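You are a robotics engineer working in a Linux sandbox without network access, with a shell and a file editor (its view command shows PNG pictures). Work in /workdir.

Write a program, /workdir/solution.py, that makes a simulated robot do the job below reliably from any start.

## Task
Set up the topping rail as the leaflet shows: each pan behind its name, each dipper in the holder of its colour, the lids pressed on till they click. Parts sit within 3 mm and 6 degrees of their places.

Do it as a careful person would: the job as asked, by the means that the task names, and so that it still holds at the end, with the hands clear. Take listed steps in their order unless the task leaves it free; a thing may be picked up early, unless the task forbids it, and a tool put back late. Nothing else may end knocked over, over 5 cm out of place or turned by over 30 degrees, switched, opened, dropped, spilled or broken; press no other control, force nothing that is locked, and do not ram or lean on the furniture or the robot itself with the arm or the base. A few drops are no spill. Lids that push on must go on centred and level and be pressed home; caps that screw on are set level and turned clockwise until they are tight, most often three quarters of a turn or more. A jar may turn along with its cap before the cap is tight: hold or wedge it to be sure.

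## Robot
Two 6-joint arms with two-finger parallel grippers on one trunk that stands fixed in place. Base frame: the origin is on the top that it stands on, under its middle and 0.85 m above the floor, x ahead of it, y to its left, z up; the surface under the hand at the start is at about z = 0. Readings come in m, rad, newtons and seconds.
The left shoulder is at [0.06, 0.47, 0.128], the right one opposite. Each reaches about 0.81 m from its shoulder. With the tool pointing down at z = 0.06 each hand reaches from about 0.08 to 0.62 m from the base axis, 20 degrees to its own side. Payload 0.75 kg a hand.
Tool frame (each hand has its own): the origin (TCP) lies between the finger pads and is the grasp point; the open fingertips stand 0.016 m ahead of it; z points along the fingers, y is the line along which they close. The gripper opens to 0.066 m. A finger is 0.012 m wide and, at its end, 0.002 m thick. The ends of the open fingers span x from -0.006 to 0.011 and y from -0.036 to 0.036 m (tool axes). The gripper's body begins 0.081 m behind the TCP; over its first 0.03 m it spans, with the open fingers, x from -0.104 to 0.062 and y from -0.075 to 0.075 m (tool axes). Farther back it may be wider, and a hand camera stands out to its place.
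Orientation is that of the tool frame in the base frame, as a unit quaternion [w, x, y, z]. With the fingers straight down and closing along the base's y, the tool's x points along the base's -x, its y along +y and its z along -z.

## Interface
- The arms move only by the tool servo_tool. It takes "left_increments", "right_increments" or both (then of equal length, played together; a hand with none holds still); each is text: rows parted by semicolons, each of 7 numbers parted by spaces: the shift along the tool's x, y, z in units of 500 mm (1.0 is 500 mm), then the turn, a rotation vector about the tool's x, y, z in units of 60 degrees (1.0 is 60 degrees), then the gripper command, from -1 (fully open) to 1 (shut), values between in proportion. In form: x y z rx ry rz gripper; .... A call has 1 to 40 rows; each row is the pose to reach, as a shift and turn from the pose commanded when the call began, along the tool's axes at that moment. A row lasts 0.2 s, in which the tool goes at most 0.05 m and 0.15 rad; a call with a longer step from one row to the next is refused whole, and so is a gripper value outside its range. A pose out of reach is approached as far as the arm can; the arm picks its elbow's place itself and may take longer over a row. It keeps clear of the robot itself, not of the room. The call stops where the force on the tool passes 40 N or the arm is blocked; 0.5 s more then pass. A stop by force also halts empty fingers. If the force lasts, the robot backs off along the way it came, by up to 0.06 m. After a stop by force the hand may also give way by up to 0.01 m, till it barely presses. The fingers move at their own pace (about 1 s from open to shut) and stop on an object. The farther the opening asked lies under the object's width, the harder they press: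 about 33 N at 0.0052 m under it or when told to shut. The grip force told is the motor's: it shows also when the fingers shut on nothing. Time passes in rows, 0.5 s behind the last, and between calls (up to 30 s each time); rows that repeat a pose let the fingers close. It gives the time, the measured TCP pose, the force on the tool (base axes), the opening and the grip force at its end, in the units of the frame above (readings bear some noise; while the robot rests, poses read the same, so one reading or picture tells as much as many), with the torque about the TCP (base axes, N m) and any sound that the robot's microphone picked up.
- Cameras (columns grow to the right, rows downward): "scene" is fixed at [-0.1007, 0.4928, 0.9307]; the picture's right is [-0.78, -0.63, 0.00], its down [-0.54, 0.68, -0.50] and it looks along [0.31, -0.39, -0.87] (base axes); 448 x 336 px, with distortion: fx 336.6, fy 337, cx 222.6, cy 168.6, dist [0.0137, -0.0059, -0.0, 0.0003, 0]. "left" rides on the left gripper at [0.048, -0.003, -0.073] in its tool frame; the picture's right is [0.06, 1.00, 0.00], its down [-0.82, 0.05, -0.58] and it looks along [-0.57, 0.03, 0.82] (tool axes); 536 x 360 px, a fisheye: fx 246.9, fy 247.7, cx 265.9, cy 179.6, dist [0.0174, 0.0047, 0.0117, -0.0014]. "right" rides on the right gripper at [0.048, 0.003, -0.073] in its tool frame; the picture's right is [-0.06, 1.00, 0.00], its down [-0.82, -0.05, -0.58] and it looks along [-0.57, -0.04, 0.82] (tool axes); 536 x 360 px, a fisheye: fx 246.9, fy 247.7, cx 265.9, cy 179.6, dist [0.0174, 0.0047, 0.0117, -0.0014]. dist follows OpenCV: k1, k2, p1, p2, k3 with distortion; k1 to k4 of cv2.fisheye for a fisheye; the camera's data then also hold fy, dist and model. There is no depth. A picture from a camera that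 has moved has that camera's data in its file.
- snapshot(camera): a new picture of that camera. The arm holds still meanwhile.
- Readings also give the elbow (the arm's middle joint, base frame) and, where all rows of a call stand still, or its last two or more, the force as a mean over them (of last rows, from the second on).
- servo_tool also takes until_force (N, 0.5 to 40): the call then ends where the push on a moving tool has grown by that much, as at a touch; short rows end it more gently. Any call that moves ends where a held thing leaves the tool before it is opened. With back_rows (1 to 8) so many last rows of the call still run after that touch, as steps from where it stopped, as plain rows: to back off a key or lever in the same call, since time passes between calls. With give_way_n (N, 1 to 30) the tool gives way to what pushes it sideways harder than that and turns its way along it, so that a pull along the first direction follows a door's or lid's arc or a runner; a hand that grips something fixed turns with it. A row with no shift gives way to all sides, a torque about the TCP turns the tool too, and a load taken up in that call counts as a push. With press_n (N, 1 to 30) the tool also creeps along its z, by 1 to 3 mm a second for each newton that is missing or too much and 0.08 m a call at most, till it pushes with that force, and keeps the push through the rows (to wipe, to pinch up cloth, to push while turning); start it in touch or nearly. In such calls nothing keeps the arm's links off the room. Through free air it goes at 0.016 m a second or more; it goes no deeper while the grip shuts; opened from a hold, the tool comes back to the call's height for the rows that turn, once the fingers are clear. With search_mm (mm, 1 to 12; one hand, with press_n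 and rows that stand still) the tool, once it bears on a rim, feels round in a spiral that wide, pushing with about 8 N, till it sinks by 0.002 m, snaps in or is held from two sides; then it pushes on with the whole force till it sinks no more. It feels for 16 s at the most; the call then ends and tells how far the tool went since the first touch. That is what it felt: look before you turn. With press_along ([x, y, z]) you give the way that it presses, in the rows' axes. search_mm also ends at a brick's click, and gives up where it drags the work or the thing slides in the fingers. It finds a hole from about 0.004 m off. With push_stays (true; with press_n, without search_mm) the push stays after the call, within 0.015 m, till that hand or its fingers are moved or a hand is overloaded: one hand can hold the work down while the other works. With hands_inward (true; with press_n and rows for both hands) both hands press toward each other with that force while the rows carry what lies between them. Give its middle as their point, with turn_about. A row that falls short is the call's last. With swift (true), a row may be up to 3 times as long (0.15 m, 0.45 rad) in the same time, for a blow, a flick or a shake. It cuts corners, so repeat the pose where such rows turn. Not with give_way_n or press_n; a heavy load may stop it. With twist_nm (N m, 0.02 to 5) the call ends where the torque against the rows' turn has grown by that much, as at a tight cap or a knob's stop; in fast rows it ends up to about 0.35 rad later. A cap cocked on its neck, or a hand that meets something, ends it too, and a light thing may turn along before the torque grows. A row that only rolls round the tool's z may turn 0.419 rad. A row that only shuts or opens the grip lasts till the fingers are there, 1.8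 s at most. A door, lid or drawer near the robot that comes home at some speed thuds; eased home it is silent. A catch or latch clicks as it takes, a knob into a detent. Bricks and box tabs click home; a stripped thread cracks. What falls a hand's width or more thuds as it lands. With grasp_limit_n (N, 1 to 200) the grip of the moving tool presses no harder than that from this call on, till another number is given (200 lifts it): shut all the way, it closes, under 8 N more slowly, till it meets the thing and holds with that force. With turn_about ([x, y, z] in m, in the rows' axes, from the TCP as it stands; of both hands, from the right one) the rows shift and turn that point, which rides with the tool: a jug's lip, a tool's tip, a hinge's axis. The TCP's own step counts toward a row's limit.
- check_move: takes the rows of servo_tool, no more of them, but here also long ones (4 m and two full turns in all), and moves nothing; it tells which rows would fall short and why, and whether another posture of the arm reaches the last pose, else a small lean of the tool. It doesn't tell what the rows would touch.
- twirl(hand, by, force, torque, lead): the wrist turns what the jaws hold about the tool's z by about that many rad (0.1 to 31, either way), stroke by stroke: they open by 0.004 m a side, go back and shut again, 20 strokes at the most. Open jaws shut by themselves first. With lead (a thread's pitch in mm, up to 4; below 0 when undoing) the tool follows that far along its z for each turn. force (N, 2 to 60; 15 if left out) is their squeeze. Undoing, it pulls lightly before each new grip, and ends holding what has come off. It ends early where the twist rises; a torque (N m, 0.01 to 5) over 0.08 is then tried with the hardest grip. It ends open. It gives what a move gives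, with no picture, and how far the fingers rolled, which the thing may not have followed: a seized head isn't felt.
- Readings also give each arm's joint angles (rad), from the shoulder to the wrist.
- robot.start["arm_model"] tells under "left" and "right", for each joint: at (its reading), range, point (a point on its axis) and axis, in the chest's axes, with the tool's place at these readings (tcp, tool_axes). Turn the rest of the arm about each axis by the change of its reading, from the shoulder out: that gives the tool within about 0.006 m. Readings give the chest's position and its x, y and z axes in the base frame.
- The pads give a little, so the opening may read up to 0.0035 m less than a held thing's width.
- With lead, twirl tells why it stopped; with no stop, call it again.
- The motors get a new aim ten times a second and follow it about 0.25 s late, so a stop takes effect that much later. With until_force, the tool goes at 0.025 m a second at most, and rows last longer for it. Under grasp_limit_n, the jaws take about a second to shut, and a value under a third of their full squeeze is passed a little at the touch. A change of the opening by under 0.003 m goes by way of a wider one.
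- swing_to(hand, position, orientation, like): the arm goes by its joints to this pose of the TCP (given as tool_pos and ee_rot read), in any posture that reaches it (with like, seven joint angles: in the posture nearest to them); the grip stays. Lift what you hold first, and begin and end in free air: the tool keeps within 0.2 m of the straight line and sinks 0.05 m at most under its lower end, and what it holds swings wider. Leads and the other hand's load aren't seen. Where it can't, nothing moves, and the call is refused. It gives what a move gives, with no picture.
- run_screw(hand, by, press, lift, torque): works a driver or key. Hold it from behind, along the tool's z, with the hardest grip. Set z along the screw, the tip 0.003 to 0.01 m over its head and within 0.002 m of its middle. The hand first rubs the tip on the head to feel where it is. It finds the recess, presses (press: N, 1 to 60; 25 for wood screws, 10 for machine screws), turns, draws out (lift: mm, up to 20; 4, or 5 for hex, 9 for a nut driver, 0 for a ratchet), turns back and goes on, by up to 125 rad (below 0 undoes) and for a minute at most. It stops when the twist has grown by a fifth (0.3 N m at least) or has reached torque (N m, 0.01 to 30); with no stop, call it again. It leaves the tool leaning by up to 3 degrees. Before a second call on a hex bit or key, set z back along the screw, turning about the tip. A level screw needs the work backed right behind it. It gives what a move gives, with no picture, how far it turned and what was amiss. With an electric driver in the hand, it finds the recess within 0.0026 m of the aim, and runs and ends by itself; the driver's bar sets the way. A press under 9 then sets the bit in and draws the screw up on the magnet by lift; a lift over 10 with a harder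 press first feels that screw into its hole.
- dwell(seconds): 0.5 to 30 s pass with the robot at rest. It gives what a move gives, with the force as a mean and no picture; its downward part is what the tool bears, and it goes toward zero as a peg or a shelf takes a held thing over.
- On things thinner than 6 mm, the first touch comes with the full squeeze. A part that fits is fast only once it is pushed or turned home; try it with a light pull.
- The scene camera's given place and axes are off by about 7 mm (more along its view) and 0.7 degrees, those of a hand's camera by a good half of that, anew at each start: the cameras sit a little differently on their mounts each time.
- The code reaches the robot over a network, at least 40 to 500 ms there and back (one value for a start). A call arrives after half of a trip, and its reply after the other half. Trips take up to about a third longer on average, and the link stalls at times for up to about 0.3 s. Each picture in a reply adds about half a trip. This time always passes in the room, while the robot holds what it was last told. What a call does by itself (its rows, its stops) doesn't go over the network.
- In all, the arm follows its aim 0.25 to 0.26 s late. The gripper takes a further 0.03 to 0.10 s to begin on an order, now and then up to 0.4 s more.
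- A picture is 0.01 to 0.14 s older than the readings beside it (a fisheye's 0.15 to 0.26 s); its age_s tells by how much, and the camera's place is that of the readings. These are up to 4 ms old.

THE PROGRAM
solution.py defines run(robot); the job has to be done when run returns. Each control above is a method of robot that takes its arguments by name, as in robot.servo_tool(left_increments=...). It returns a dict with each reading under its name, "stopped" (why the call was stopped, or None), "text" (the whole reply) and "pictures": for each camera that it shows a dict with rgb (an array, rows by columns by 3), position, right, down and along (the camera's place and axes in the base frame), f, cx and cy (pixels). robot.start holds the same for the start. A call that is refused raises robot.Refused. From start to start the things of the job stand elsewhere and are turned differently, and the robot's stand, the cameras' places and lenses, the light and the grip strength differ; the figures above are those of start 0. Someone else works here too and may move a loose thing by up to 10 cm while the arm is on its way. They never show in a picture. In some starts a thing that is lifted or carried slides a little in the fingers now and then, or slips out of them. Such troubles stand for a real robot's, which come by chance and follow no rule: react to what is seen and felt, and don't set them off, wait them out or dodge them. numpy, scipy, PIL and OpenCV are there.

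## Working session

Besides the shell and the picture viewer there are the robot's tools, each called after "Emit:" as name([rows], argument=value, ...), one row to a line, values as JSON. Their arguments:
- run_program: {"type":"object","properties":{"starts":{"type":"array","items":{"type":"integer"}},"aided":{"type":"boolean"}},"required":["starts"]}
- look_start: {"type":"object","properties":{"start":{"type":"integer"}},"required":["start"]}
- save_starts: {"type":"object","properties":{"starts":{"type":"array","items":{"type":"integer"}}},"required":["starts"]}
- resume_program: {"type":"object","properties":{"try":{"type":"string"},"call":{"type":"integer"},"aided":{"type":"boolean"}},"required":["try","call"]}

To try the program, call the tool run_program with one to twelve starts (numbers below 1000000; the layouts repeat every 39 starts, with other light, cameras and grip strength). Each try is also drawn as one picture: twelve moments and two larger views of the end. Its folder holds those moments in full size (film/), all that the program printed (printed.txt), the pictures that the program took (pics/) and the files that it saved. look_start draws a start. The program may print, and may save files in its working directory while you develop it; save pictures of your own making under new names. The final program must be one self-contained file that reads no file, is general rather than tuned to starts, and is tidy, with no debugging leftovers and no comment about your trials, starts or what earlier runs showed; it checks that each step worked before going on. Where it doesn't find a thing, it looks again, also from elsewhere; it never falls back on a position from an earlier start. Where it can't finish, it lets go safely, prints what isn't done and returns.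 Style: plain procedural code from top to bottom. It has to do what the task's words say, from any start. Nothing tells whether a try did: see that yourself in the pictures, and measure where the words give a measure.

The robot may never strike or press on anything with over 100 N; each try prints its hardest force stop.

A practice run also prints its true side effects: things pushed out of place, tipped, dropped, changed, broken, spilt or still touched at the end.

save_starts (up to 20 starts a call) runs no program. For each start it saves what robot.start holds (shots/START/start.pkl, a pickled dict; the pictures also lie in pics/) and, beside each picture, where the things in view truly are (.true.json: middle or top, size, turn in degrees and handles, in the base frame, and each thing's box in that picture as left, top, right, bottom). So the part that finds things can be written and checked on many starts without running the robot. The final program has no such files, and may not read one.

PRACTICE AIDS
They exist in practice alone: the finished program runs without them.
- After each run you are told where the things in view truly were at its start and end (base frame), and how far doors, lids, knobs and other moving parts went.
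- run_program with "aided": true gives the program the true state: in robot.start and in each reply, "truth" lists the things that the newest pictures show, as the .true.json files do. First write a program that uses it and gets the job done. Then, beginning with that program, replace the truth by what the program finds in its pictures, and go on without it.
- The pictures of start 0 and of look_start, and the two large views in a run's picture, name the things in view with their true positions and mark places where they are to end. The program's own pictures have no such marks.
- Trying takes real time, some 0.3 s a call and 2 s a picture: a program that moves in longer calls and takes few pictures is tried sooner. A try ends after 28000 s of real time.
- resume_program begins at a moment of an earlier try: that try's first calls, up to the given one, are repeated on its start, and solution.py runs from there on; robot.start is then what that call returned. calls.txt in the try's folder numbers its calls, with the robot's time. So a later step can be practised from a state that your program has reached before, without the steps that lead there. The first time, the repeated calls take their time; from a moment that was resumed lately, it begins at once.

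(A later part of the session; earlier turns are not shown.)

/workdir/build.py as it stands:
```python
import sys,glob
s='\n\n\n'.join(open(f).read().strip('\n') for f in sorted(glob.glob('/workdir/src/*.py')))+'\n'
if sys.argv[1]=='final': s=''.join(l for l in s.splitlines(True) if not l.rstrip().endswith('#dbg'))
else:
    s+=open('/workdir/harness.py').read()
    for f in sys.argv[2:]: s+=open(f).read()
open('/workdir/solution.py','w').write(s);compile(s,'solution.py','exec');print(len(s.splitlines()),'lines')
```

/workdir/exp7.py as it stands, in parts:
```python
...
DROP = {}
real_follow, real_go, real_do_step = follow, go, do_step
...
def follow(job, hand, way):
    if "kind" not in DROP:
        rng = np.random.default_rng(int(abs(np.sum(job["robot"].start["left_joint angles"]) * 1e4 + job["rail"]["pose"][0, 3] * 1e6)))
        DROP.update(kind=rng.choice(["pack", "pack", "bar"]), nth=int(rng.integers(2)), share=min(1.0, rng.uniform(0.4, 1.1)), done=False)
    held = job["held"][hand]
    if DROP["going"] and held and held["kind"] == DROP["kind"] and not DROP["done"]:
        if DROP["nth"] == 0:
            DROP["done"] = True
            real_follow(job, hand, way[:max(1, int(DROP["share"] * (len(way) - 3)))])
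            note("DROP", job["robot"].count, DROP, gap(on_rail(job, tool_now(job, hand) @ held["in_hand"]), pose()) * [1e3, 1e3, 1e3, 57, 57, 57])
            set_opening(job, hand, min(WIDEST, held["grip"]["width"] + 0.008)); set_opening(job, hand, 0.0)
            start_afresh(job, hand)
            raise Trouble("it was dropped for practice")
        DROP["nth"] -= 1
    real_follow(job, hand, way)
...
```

Emit:
run_program(starts=[178,179,180,181,182,183,184,185,186,187], aided=true)

```text
start 178: the program ran to its end; ended at 0 s after 0 calls; force stops 0; side effects: none; picture: runs/026_start178/film.png
truly, at the start (base frame, m): topping rail middle [0.34, -0.06, 0.043], turned -90.0 degrees; tapioca pan middle [0.432, 0.161, 0.033], turned -10.0 degrees; dipper middle [0.3, -0.251, 0.064], turned -90.0 degrees; mango jelly pan middle [0.27, 0.315, 0.033], turned -92.0 degrees; dipper middle [0.362, -0.251, 0.064], turned -90.0 degrees; red bean pan middle [0.425, 0.305, 0.033], turned -89.0 degrees; dipper middle [0.238, -0.251, 0.064], turned -90.0 degrees; ice pack middle [0.169, 0.062, 0.011], turned 114.0 degrees; support bar middle [0.265, -0.332, 0.013], turned -109.0 degrees; ice pack middle [0.386, 0.457, 0.011], turned 32.0 degrees; support bar middle [0.153, -0.305, 0.007], turned 162.0 degrees; pan lid middle [0.446, -0.304, 0.02], turned -90.0 degrees; pan lid middle [0.43, -0.443, 0.02], turned 104.0 degrees; pan lid middle [0.273, -0.441, 0.02], turned -96.0 degrees; left topping tray middle [0.345, 0.245, 0.005], turned -90.0 degrees; right topping tray middle [0.358, -0.354, 0.005], turned -90.0 degrees
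truly, at the end (base frame, m): topping rail middle [0.34, -0.06, 0.043], turned -90.0 degrees; tapioca pan middle [0.432, 0.161, 0.033], turned -10.0 degrees; dipper middle [0.3, -0.251, 0.064], turned -90.0 degrees; mango jelly pan middle [0.27, 0.315, 0.033], turned -92.0 degrees; dipper middle [0.362, -0.251, 0.064], turned -90.0 degrees; red bean pan middle [0.425, 0.305, 0.033], turned -89.0 degrees; dipper middle [0.238, -0.251, 0.064], turned -90.0 degrees; ice pack middle [0.169, 0.062, 0.011], turned 114.0 degrees; support bar middle [0.265, -0.332, 0.013], turned -109.0 degrees; ice pack middle [0.386, 0.457, 0.011], turned 32.0 degrees; support bar middle [0.153, -0.305, 0.007], turned 162.0 degrees; pan lid middle [0.446, -0.304, 0.02], turned -90.0 degrees; pan lid middle [0.43, -0.443, 0.02], turned 104.0 degrees; pan lid middle [0.273, -0.441, 0.02], turned -96.0 degrees; left topping tray middle [0.345, 0.245, 0.005], turned -90.0 degrees; right topping tray middle [0.358, -0.354, 0.005], turned -90.0 degrees
ow
    rng = np.random.default_rng(int(abs(np.sum(job["robot"].start["left_joint angles"]) * 1e4 + job["rail"]["pose"][0, 3] * 1e6)))
                                                                                                ~~~~~~~~~~~^^^^^^^^
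TypeError: 'NoneType' object is not subscriptable

start 179: the program ran to its end; ended at 0 s after 0 calls; force stops 0; side effects: none; picture: runs/026_start179/film.png
truly, at the start (base frame, m): topping rail middle [0.315, 0.051, 0.043], turned -90.0 degrees; tapioca pan middle [0.422, 0.323, 0.033], turned -85.0 degrees; dipper middle [0.287, -0.162, 0.064], turned -90.0 degrees; mango jelly pan middle [0.26, 0.454, 0.033], turned -89.0 degrees; dipper middle [0.349, -0.162, 0.064], turned -90.0 degrees; red bean pan middle [0.402, 0.436, 0.033], turned 96.0 degrees; dipper middle [0.225, -0.162, 0.064], turned -90.0 degrees; ice pack middle [0.466, -0.005, 0.011], turned -73.0 degrees; support bar middle [0.119, -0.201, 0.007], turned 137.0 degrees; ice pack middle [0.118, 0.105, 0.011], turned -51.0 degrees; support bar middle [0.536, -0.243, 0.007], turned -173.0 degrees; pan lid middle [0.433, -0.215, 0.02], turned -90.0 degrees; pan lid middle [0.433, -0.337, 0.02], turned -90.0 degrees; pan lid middle [0.275, -0.345, 0.02], turned -90.0 degrees; right topping tray middle [0.345, -0.265, 0.005], turned -90.0 degrees; left topping tray middle [0.338, 0.388, 0.005], turned -87.0 degrees
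truly, at the end (base frame, m): topping rail middle [0.315, 0.051, 0.043], turned -90.0 degrees; tapioca pan middle [0.422, 0.323, 0.033], turned -85.0 degrees; dipper middle [0.287, -0.162, 0.064], turned -90.0 degrees; mango jelly pan middle [0.26, 0.454, 0.033], turned -89.0 degrees; dipper middle [0.349, -0.162, 0.064], turned -90.0 degrees; red bean pan middle [0.402, 0.436, 0.033], turned 96.0 degrees; dipper middle [0.225, -0.162, 0.064], turned -90.0 degrees; ice pack middle [0.466, -0.005, 0.011], turned -73.0 degrees; support bar middle [0.119, -0.201, 0.007], turned 137.0 degrees; ice pack middle [0.118, 0.105, 0.011], turned -51.0 degrees; support bar middle [0.536, -0.243, 0.007], turned -173.0 degrees; pan lid middle [0.433, -0.215, 0.02], turned -90.0 degrees; pan lid middle [0.433, -0.337, 0.02], turned -90.0 degrees; pan lid middle [0.275, -0.345, 0.02], turned -90.0 degrees; right topping tray middle [0.345, -0.265, 0.005], turned -90.0 degrees; left topping tray middle [0.338, 0.388, 0.005], turned -87.0 degrees
ow
    rng = np.random.default_rng(int(abs(np.sum(job["robot"].start["left_joint angles"]) * 1e4 + job["rail"]["pose"][0, 3] * 1e6)))
                                                                                                ~~~~~~~~~~~^^^^^^^^
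TypeError: 'NoneType' object is not subscriptable

start 180: the program ran to its end; ended at 0 s after 0 calls; force stops 0; side effects: none; picture: runs/026_start180/film.png
truly, at the start (base frame, m): topping rail middle [0.355, -0.065, 0.043], turned -89.0 degrees; tapioca pan middle [0.466, 0.19, 0.033], turned 84.0 degrees; dipper middle [0.287, -0.262, 0.064], turned -90.0 degrees; mango jelly pan middle [0.301, 0.315, 0.033], turned -93.0 degrees; dipper middle [0.349, -0.262, 0.064], turned -90.0 degrees; red bean pan middle [0.456, 0.304, 0.033], turned -90.0 degrees; dipper middle [0.225, -0.262, 0.064], turned -90.0 degrees; ice pack middle [0.34, 0.18, 0.017], turned -91.0 degrees; support bar middle [0.291, -0.369, 0.013], turned 77.0 degrees; ice pack middle [0.141, 0.194, 0.011], turned -79.0 degrees; support bar middle [0.122, -0.117, 0.007], turned -86.0 degrees; pan lid middle [0.433, -0.315, 0.02], turned -90.0 degrees; pan lid middle [0.433, -0.437, 0.02], turned -90.0 degrees; pan lid middle [0.275, -0.445, 0.02], turned -90.0 degrees; right topping tray middle [0.345, -0.365, 0.005], turned -90.0 degrees; left topping tray middle [0.375, 0.245, 0.005], turned -91.0 degrees
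truly, at the end (base frame, m): topping rail middle [0.355, -0.065, 0.043], turned -89.0 degrees; tapioca pan middle [0.466, 0.19, 0.033], turned 84.0 degrees; dipper middle [0.287, -0.262, 0.064], turned -90.0 degrees; mango jelly pan middle [0.301, 0.315, 0.033], turned -93.0 degrees; dipper middle [0.349, -0.262, 0.064], turned -90.0 degrees; red bean pan middle [0.456, 0.304, 0.033], turned -90.0 degrees; dipper middle [0.225, -0.262, 0.064], turned -90.0 degrees; ice pack middle [0.34, 0.18, 0.017], turned -91.0 degrees; support bar middle [0.291, -0.369, 0.013], turned 77.0 degrees; ice pack middle [0.141, 0.194, 0.011], turned -79.0 degrees; support bar middle [0.122, -0.117, 0.007], turned -86.0 degrees; pan lid middle [0.433, -0.315, 0.02], turned -90.0 degrees; pan lid middle [0.433, -0.437, 0.02], turned -90.0 degrees; pan lid middle [0.275, -0.445, 0.02], turned -90.0 degrees; right topping tray middle [0.345, -0.365, 0.005], turned -90.0 degrees; left topping tray middle [0.375, 0.245, 0.005], turned -91.0 degrees
ow
    rng = np.random.default_rng(int(abs(np.sum(job["robot"].start["left_joint angles"]) * 1e4 + job["rail"]["pose"][0, 3] * 1e6)))
                                                                                                ~~~~~~~~~~~^^^^^^^^
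TypeError: 'NoneType' object is not subscriptable

start 181: the program ran to its end; ended at 0 s after 0 calls; force stops 0; side effects: none; picture: runs/026_start181/film.png
truly, at the start (base frame, m): topping rail middle [0.351, -0.052, 0.043], turned -89.0 degrees; tapioca pan middle [0.455, 0.193, 0.033], turned -67.0 degrees; dipper middle [0.293, -0.251, 0.064], turned -92.0 degrees; mango jelly pan middle [0.267, 0.335, 0.033], turned -86.0 degrees; dipper middle [0.355, -0.254, 0.064], turned -92.0 degrees; red bean pan middle [0.441, 0.313, 0.033], turned -88.0 degrees; dipper middle [0.231, -0.248, 0.064], turned -92.0 degrees; ice pack middle [0.123, 0.176, 0.011], turned -95.0 degrees; support bar middle [0.412, -0.581, 0.007], turned -78.0 degrees; ice pack middle [0.157, -0.02, 0.011], turned 55.0 degrees; support bar middle [0.139, -0.246, 0.007], turned 90.0 degrees; pan lid middle [0.437, -0.31, 0.02], turned -92.0 degrees; pan lid middle [0.432, -0.432, 0.02], turned -92.0 degrees; pan lid middle [0.274, -0.433, 0.02], turned -92.0 degrees; left topping tray middle [0.362, 0.252, 0.005], turned -89.0 degrees; right topping tray middle [0.347, -0.356, 0.005], turned -92.0 degrees
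truly, at the end (base frame, m): topping rail middle [0.351, -0.052, 0.043], turned -89.0 degrees; tapioca pan middle [0.455, 0.193, 0.033], turned -67.0 degrees; dipper middle [0.293, -0.251, 0.064], turned -92.0 degrees; mango jelly pan middle [0.267, 0.335, 0.033], turned -86.0 degrees; dipper middle [0.355, -0.254, 0.064], turned -92.0 degrees; red bean pan middle [0.441, 0.313, 0.033], turned -88.0 degrees; dipper middle [0.231, -0.248, 0.064], turned -92.0 degrees; ice pack middle [0.123, 0.176, 0.011], turned -95.0 degrees; support bar middle [0.412, -0.581, 0.007], turned -78.0 degrees; ice pack middle [0.157, -0.02, 0.011], turned 55.0 degrees; support bar middle [0.139, -0.246, 0.007], turned 90.0 degrees; pan lid middle [0.437, -0.31, 0.02], turned -92.0 degrees; pan lid middle [0.432, -0.432, 0.02], turned -92.0 degrees; pan lid middle [0.274, -0.433, 0.02], turned -92.0 degrees; left topping tray middle [0.362, 0.252, 0.005], turned -89.0 degrees; right topping tray middle [0.347, -0.356, 0.005], turned -92.0 degrees
ow
    rng = np.random.default_rng(int(abs(np.sum(job["robot"].start["left_joint angles"]) * 1e4 + job["rail"]["pose"][0, 3] * 1e6)))
                                                                                                ~~~~~~~~~~~^^^^^^^^
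TypeError: 'NoneType' object is not subscriptable

start 182: the program ran to its end; ended at 0 s after 0 calls; force stops 0; side effects: none; picture: runs/026_start182/film.png
truly, at the start (base frame, m): topping rail middle [0.347, -0.064, 0.043], turned -85.0 degrees; tapioca pan middle [0.444, 0.196, 0.033], turned -85.0 degrees; dipper middle [0.287, -0.262, 0.064], turned -90.0 degrees; mango jelly pan middle [0.285, 0.345, 0.033], turned -110.0 degrees; dipper middle [0.349, -0.262, 0.064], turned -90.0 degrees; red bean pan middle [0.439, 0.326, 0.033], turned -86.0 degrees; dipper middle [0.225, -0.262, 0.064], turned -90.0 degrees; ice pack middle [0.157, 0.055, 0.011], turned -175.0 degrees; support bar middle [0.275, -0.32, 0.013], turned -90.0 degrees; ice pack middle [0.134, -0.12, 0.011], turned -50.0 degrees; support bar middle [0.405, -0.611, 0.007], turned 111.0 degrees; pan lid middle [0.433, -0.315, 0.02], turned -90.0 degrees; pan lid middle [0.433, -0.437, 0.02], turned -90.0 degrees; pan lid middle [0.275, -0.445, 0.02], turned -90.0 degrees; right topping tray middle [0.345, -0.365, 0.005], turned -90.0 degrees; left topping tray middle [0.361, 0.263, 0.005], turned -87.0 degrees
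truly, at the end (base frame, m): topping rail middle [0.347, -0.064, 0.043], turned -85.0 degrees; tapioca pan middle [0.444, 0.196, 0.033], turned -85.0 degrees; dipper middle [0.287, -0.262, 0.064], turned -90.0 degrees; mango jelly pan middle [0.285, 0.345, 0.033], turned -110.0 degrees; dipper middle [0.349, -0.262, 0.064], turned -90.0 degrees; red bean pan middle [0.439, 0.326, 0.033], turned -86.0 degrees; dipper middle [0.225, -0.262, 0.064], turned -90.0 degrees; ice pack middle [0.157, 0.055, 0.011], turned -175.0 degrees; support bar middle [0.275, -0.32, 0.013], turned -90.0 degrees; ice pack middle [0.134, -0.12, 0.011], turned -50.0 degrees; support bar middle [0.405, -0.611, 0.007], turned 111.0 degrees; pan lid middle [0.433, -0.315, 0.02], turned -90.0 degrees; pan lid middle [0.433, -0.437, 0.02], turned -90.0 degrees; pan lid middle [0.275, -0.445, 0.02], turned -90.0 degrees; right topping tray middle [0.345, -0.365, 0.005], turned -90.0 degrees; left topping tray middle [0.361, 0.263, 0.005], turned -87.0 degrees
ow
    rng = np.random.default_rng(int(abs(np.sum(job["robot"].start["left_joint angles"]) * 1e4 + job["rail"]["pose"][0, 3] * 1e6)))
                                                                                                ~~~~~~~~~~~^^^^^^^^
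TypeError: 'NoneType' object is not subscriptable

start 183: the program ran to its end; ended at 0 s after 0 calls; force stops 0; side effects: none; picture: runs/026_start183/film.png
truly, at the start (base frame, m): topping rail middle [0.378, -0.012, 0.043], turned -88.0 degrees; tapioca pan middle [0.42, 0.215, 0.033], turned -90.0 degrees; dipper middle [0.297, -0.228, 0.064], turned -87.0 degrees; mango jelly pan middle [0.269, 0.359, 0.033], turned -94.0 degrees; dipper middle [0.359, -0.225, 0.064], turned -87.0 degrees; red bean pan middle [0.437, 0.334, 0.033], turned -177.0 degrees; dipper middle [0.235, -0.23, 0.064], turned -87.0 degrees; ice pack middle [0.305, 0.223, 0.017], turned -92.0 degrees; support bar middle [0.287, -0.286, 0.013], turned -87.0 degrees; ice pack middle [0.102, -0.013, 0.011], turned -102.0 degrees; support bar middle [0.222, -0.064, 0.007], turned -173.0 degrees; pan lid middle [0.445, -0.274, 0.02], turned -87.0 degrees; pan lid middle [0.451, -0.396, 0.02], turned -87.0 degrees; pan lid middle [0.293, -0.411, 0.02], turned -87.0 degrees; right topping tray middle [0.359, -0.328, 0.005], turned -87.0 degrees; left topping tray middle [0.342, 0.287, 0.005], turned -92.0 degrees
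truly, at the end (base frame, m): topping rail middle [0.378, -0.012, 0.043], turned -88.0 degrees; tapioca pan middle [0.42, 0.215, 0.033], turned -90.0 degrees; dipper middle [0.297, -0.228, 0.064], turned -87.0 degrees; mango jelly pan middle [0.269, 0.359, 0.033], turned -94.0 degrees; dipper middle [0.359, -0.225, 0.064], turned -87.0 degrees; red bean pan middle [0.437, 0.334, 0.033], turned -177.0 degrees; dipper middle [0.235, -0.23, 0.064], turned -87.0 degrees; ice pack middle [0.305, 0.223, 0.017], turned -92.0 degrees; support bar middle [0.287, -0.286, 0.013], turned -87.0 degrees; ice pack middle [0.102, -0.013, 0.011], turned -102.0 degrees; support bar middle [0.222, -0.064, 0.007], turned -173.0 degrees; pan lid middle [0.445, -0.274, 0.02], turned -87.0 degrees; pan lid middle [0.451, -0.396, 0.02], turned -87.0 degrees; pan lid middle [0.293, -0.411, 0.02], turned -87.0 degrees; right topping tray middle [0.359, -0.328, 0.005], turned -87.0 degrees; left topping tray middle [0.342, 0.287, 0.005], turned -92.0 degrees
ow
    rng = np.random.default_rng(int(abs(np.sum(job["robot"].start["left_joint angles"]) * 1e4 + job["rail"]["pose"][0, 3] * 1e6)))
                                                                                                ~~~~~~~~~~~^^^^^^^^
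TypeError: 'NoneType' object is not subscriptable

start 184: the program ran to its end; ended at 0 s after 0 calls; force stops 0; side effects: none; picture: runs/026_start184/film.png
truly, at the start (base frame, m): topping rail middle [0.266, -0.049, 0.043], turned -21.0 degrees; tapioca pan middle [0.399, 0.196, 0.033], turned -82.0 degrees; dipper middle [0.219, -0.312, 0.064], turned -87.0 degrees; mango jelly pan middle [0.231, 0.32, 0.033], turned -86.0 degrees; dipper middle [0.281, -0.308, 0.064], turned -87.0 degrees; red bean pan middle [0.387, 0.325, 0.033], turned -83.0 degrees; dipper middle [0.157, -0.316, 0.064], turned -87.0 degrees; ice pack middle [0.266, 0.225, 0.017], turned -176.0 degrees; support bar middle [0.211, -0.37, 0.013], turned -87.0 degrees; ice pack middle [0.036, 0.2, 0.011], turned 122.0 degrees; support bar middle [0.066, -0.345, 0.007], turned -95.0 degrees; pan lid middle [0.368, -0.356, 0.02], turned -87.0 degrees; pan lid middle [0.376, -0.478, 0.02], turned -87.0 degrees; pan lid middle [0.237, -0.48, 0.02], turned 41.0 degrees; left topping tray middle [0.313, 0.258, 0.005], turned -84.0 degrees; right topping tray middle [0.284, -0.411, 0.005], turned -87.0 degrees
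truly, at the end (base frame, m): topping rail middle [0.266, -0.049, 0.043], turned -21.0 degrees; tapioca pan middle [0.399, 0.196, 0.033], turned -82.0 degrees; dipper middle [0.219, -0.312, 0.064], turned -87.0 degrees; mango jelly pan middle [0.231, 0.32, 0.033], turned -86.0 degrees; dipper middle [0.281, -0.308, 0.064], turned -87.0 degrees; red bean pan middle [0.387, 0.325, 0.033], turned -83.0 degrees; dipper middle [0.157, -0.316, 0.064], turned -87.0 degrees; ice pack middle [0.266, 0.225, 0.017], turned -176.0 degrees; support bar middle [0.211, -0.37, 0.013], turned -87.0 degrees; ice pack middle [0.036, 0.2, 0.011], turned 122.0 degrees; support bar middle [0.066, -0.345, 0.007], turned -95.0 degrees; pan lid middle [0.368, -0.356, 0.02], turned -87.0 degrees; pan lid middle [0.376, -0.478, 0.02], turned -87.0 degrees; pan lid middle [0.237, -0.48, 0.02], turned 41.0 degrees; left topping tray middle [0.313, 0.258, 0.005], turned -84.0 degrees; right topping tray middle [0.284, -0.411, 0.005], turned -87.0 degrees
ow
    rng = np.random.default_rng(int(abs(np.sum(job["robot"].start["left_joint angles"]) * 1e4 + job["rail"]["pose"][0, 3] * 1e6)))
                                                                                                ~~~~~~~~~~~^^^^^^^^
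TypeError: 'NoneType' object is not subscriptable

start 185: the program ran to its end; ended at 0 s after 0 calls; force stops 0; side effects: none; picture: runs/026_start185/film.png
truly, at the start (base frame, m): topping rail middle [0.365, 0.036, 0.043], turned -94.0 degrees; tapioca pan middle [0.425, 0.275, 0.033], turned -88.0 degrees; dipper middle [0.287, -0.162, 0.064], turned -90.0 degrees; mango jelly pan middle [0.27, 0.415, 0.033], turned -92.0 degrees; dipper middle [0.349, -0.162, 0.064], turned -90.0 degrees; red bean pan middle [0.425, 0.405, 0.033], turned -89.0 degrees; dipper middle [0.225, -0.162, 0.064], turned -90.0 degrees; ice pack middle [0.31, 0.28, 0.017], turned -90.0 degrees; support bar middle [0.14, -0.197, 0.007], turned 155.0 degrees; ice pack middle [0.131, 0.058, 0.011], turned 150.0 degrees; support bar middle [0.319, -0.479, 0.007], turned -65.0 degrees; pan lid middle [0.45, -0.207, 0.02], turned -2.0 degrees; pan lid middle [0.433, -0.337, 0.02], turned -90.0 degrees; pan lid middle [0.275, -0.345, 0.02], turned -90.0 degrees; right topping tray middle [0.345, -0.265, 0.005], turned -90.0 degrees; left topping tray middle [0.345, 0.345, 0.005], turned -90.0 degrees
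truly, at the end (base frame, m): topping rail middle [0.365, 0.036, 0.043], turned -94.0 degrees; tapioca pan middle [0.425, 0.275, 0.033], turned -88.0 degrees; dipper middle [0.287, -0.162, 0.064], turned -90.0 degrees; mango jelly pan middle [0.27, 0.415, 0.033], turned -92.0 degrees; dipper middle [0.349, -0.162, 0.064], turned -90.0 degrees; red bean pan middle [0.425, 0.405, 0.033], turned -89.0 degrees; dipper middle [0.225, -0.162, 0.064], turned -90.0 degrees; ice pack middle [0.31, 0.28, 0.017], turned -90.0 degrees; support bar middle [0.14, -0.197, 0.007], turned 155.0 degrees; ice pack middle [0.131, 0.058, 0.011], turned 150.0 degrees; support bar middle [0.319, -0.479, 0.007], turned -65.0 degrees; pan lid middle [0.45, -0.207, 0.02], turned -2.0 degrees; pan lid middle [0.433, -0.337, 0.02], turned -90.0 degrees; pan lid middle [0.275, -0.345, 0.02], turned -90.0 degrees; right topping tray middle [0.345, -0.265, 0.005], turned -90.0 degrees; left topping tray middle [0.345, 0.345, 0.005], turned -90.0 degrees
ow
    rng = np.random.default_rng(int(abs(np.sum(job["robot"].start["left_joint angles"]) * 1e4 + job["rail"]["pose"][0, 3] * 1e6)))
                                                                                                ~~~~~~~~~~~^^^^^^^^
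TypeError: 'NoneType' object is not subscriptable

start 186: the program ran to its end; ended at 0 s after 0 calls; force stops 0; side effects: none; picture: runs/026_start186/film.png
truly, at the start (base frame, m): topping rail middle [0.344, 0.05, 0.043], turned -87.0 degrees; tapioca pan middle [0.438, 0.286, 0.033], turned -92.0 degrees; dipper middle [0.254, -0.179, 0.064], turned -92.0 degrees; mango jelly pan middle [0.294, 0.438, 0.033], turned -96.0 degrees; dipper middle [0.316, -0.181, 0.064], turned -92.0 degrees; red bean pan middle [0.448, 0.416, 0.033], turned -93.0 degrees; dipper middle [0.192, -0.177, 0.064], turned -92.0 degrees; ice pack middle [0.499, 0.135, 0.011], turned -101.0 degrees; support bar middle [0.203, -0.065, 0.007], turned 20.0 degrees; ice pack middle [0.073, 0.102, 0.011], turned -1.0 degrees; support bar middle [0.239, -0.279, 0.013], turned -92.0 degrees; pan lid middle [0.398, -0.237, 0.02], turned -92.0 degrees; pan lid middle [0.394, -0.359, 0.02], turned -92.0 degrees; pan lid middle [0.236, -0.362, 0.02], turned -92.0 degrees; right topping tray middle [0.309, -0.284, 0.005], turned -92.0 degrees; left topping tray middle [0.363, 0.362, 0.005], turned -94.0 degrees
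truly, at the end (base frame, m): topping rail middle [0.344, 0.05, 0.043], turned -87.0 degrees; tapioca pan middle [0.438, 0.286, 0.033], turned -92.0 degrees; dipper middle [0.254, -0.179, 0.064], turned -92.0 degrees; mango jelly pan middle [0.294, 0.438, 0.033], turned -96.0 degrees; dipper middle [0.316, -0.181, 0.064], turned -92.0 degrees; red bean pan middle [0.448, 0.416, 0.033], turned -93.0 degrees; dipper middle [0.192, -0.177, 0.064], turned -92.0 degrees; ice pack middle [0.499, 0.135, 0.011], turned -101.0 degrees; support bar middle [0.203, -0.065, 0.007], turned 20.0 degrees; ice pack middle [0.073, 0.102, 0.011], turned -1.0 degrees; support bar middle [0.239, -0.279, 0.013], turned -92.0 degrees; pan lid middle [0.398, -0.237, 0.02], turned -92.0 degrees; pan lid middle [0.394, -0.359, 0.02], turned -92.0 degrees; pan lid middle [0.236, -0.362, 0.02], turned -92.0 degrees; right topping tray middle [0.309, -0.284, 0.005], turned -92.0 degrees; left topping tray middle [0.363, 0.362, 0.005], turned -94.0 degrees
ow
    rng = np.random.default_rng(int(abs(np.sum(job["robot"].start["left_joint angles"]) * 1e4 + job["rail"]["pose"][0, 3] * 1e6)))
                                                                                                ~~~~~~~~~~~^^^^^^^^
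TypeError: 'NoneType' object is not subscriptable

start 187: the program ran to its end; ended at 0 s after 0 calls; force stops 0; side effects: none; picture: runs/026_start187/film.png
truly, at the start (base frame, m): topping rail middle [0.366, -0.017, 0.043], turned -92.0 degrees; tapioca pan middle [0.466, 0.214, 0.033], turned 69.0 degrees; dipper middle [0.3, -0.217, 0.064], turned -93.0 degrees; mango jelly pan middle [0.289, 0.358, 0.033], turned -89.0 degrees; dipper middle [0.362, -0.22, 0.064], turned -93.0 degrees; red bean pan middle [0.444, 0.356, 0.033], turned -86.0 degrees; dipper middle [0.238, -0.214, 0.064], turned -93.0 degrees; ice pack middle [0.128, 0.219, 0.011], turned -67.0 degrees; support bar middle [0.091, -0.13, 0.007], turned -167.0 degrees; ice pack middle [0.145, 0.045, 0.011], turned 151.0 degrees; support bar middle [0.283, -0.316, 0.013], turned -93.0 degrees; pan lid middle [0.443, -0.277, 0.02], turned -93.0 degrees; pan lid middle [0.438, -0.399, 0.02], turned -93.0 degrees; pan lid middle [0.276, -0.382, 0.02], turned -94.0 degrees; right topping tray middle [0.353, -0.323, 0.005], turned -93.0 degrees; left topping tray middle [0.367, 0.292, 0.005], turned -87.0 degrees
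truly, at the end (base frame, m): topping rail middle [0.366, -0.017, 0.043], turned -92.0 degrees; tapioca pan middle [0.466, 0.214, 0.033], turned 69.0 degrees; dipper middle [0.3, -0.217, 0.064], turned -93.0 degrees; mango jelly pan middle [0.289, 0.358, 0.033], turned -89.0 degrees; dipper middle [0.362, -0.22, 0.064], turned -93.0 degrees; red bean pan middle [0.444, 0.356, 0.033], turned -86.0 degrees; dipper middle [0.238, -0.214, 0.064], turned -93.0 degrees; ice pack middle [0.128, 0.219, 0.011], turned -67.0 degrees; support bar middle [0.091, -0.13, 0.007], turned -167.0 degrees; ice pack middle [0.145, 0.045, 0.011], turned 151.0 degrees; support bar middle [0.283, -0.316, 0.013], turned -93.0 degrees; pan lid middle [0.443, -0.277, 0.02], turned -93.0 degrees; pan lid middle [0.438, -0.399, 0.02], turned -93.0 degrees; pan lid middle [0.276, -0.382, 0.02], turned -94.0 degrees; right topping tray middle [0.353, -0.323, 0.005], turned -93.0 degrees; left topping tray middle [0.367, 0.292, 0.005], turned -87.0 degrees
ow
    rng = np.random.default_rng(int(abs(np.sum(job["robot"].start["left_joint angles"]) * 1e4 + job["rail"]["pose"][0, 3] * 1e6)))
                                                                                                ~~~~~~~~~~~^^^^^^^^
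TypeError: 'NoneType' object is not subscriptable
```

```bash
cd /workdir && export OMP_NUM_THREADS=1 OPENBLAS_NUM_THREADS=1 && python - <<'E'
s=open('exp7.py').read()
s=s.replace('''    if "kind" not in DROP:''','''    if not job["held"][hand]: return real_follow(job, hand, way)
    if "kind" not in DROP:''').replace('''np.sum(job["robot"].start["left_joint angles"]) * 1e4 + ''','')
s=s.replace('''if DROP["going"] and''','''if DROP.get("going") and''')
open('exp7.py','w').write(s)
E
python build.py dev exp7.py; cat exp7.py; rm -rf runs/026_*; df -h /workdir | tail -1
```

```text
2114 lines

# deliberate drop in transit, to practise the recovery
DROP = {}
real_follow, real_go, real_do_step = follow, go, do_step
def go(job, hand, goal):
    DROP["going"] = True
    try: return real_go(job, hand, goal)
    finally: DROP["going"] = False
def follow(job, hand, way):
    if not job["held"][hand]: return real_follow(job, hand, way)
    if "kind" not in DROP:
        rng = np.random.default_rng(int(abs(job["rail"]["pose"][0, 3] * 1e6)))
        DROP.update(kind=rng.choice(["pack", "pack", "bar"]), nth=int(rng.integers(2)), share=min(1.0, rng.uniform(0.4, 1.1)), done=False)
    held = job["held"][hand]
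    if DROP.get("going") and held and held["kind"] == DROP["kind"] and not DROP["done"]:
        if DROP["nth"] == 0:
            DROP["done"] = True
            real_follow(job, hand, way[:max(1, int(DROP["share"] * (len(way) - 3)))])
            note("DROP", job["robot"].count, DROP, gap(on_rail(job, tool_now(job, hand) @ held["in_hand"]), pose()) * [1e3, 1e3, 1e3, 57, 57, 57])
            set_opening(job, hand, min(WIDEST, held["grip"]["width"] + 0.008)); set_opening(job, hand, 0.0)
            start_afresh(job, hand)
            raise Trouble("it was dropped for practice")
        DROP["nth"] -= 1
    real_follow(job, hand, way)
def do_step(job, kind):
    if DROP.get("done"): return False
    ok = real_do_step(job, kind); note("RESULT", kind, ok, job["robot"].count)
    return ok
/dev/vda        252G  8.9G   73G  11% /
```

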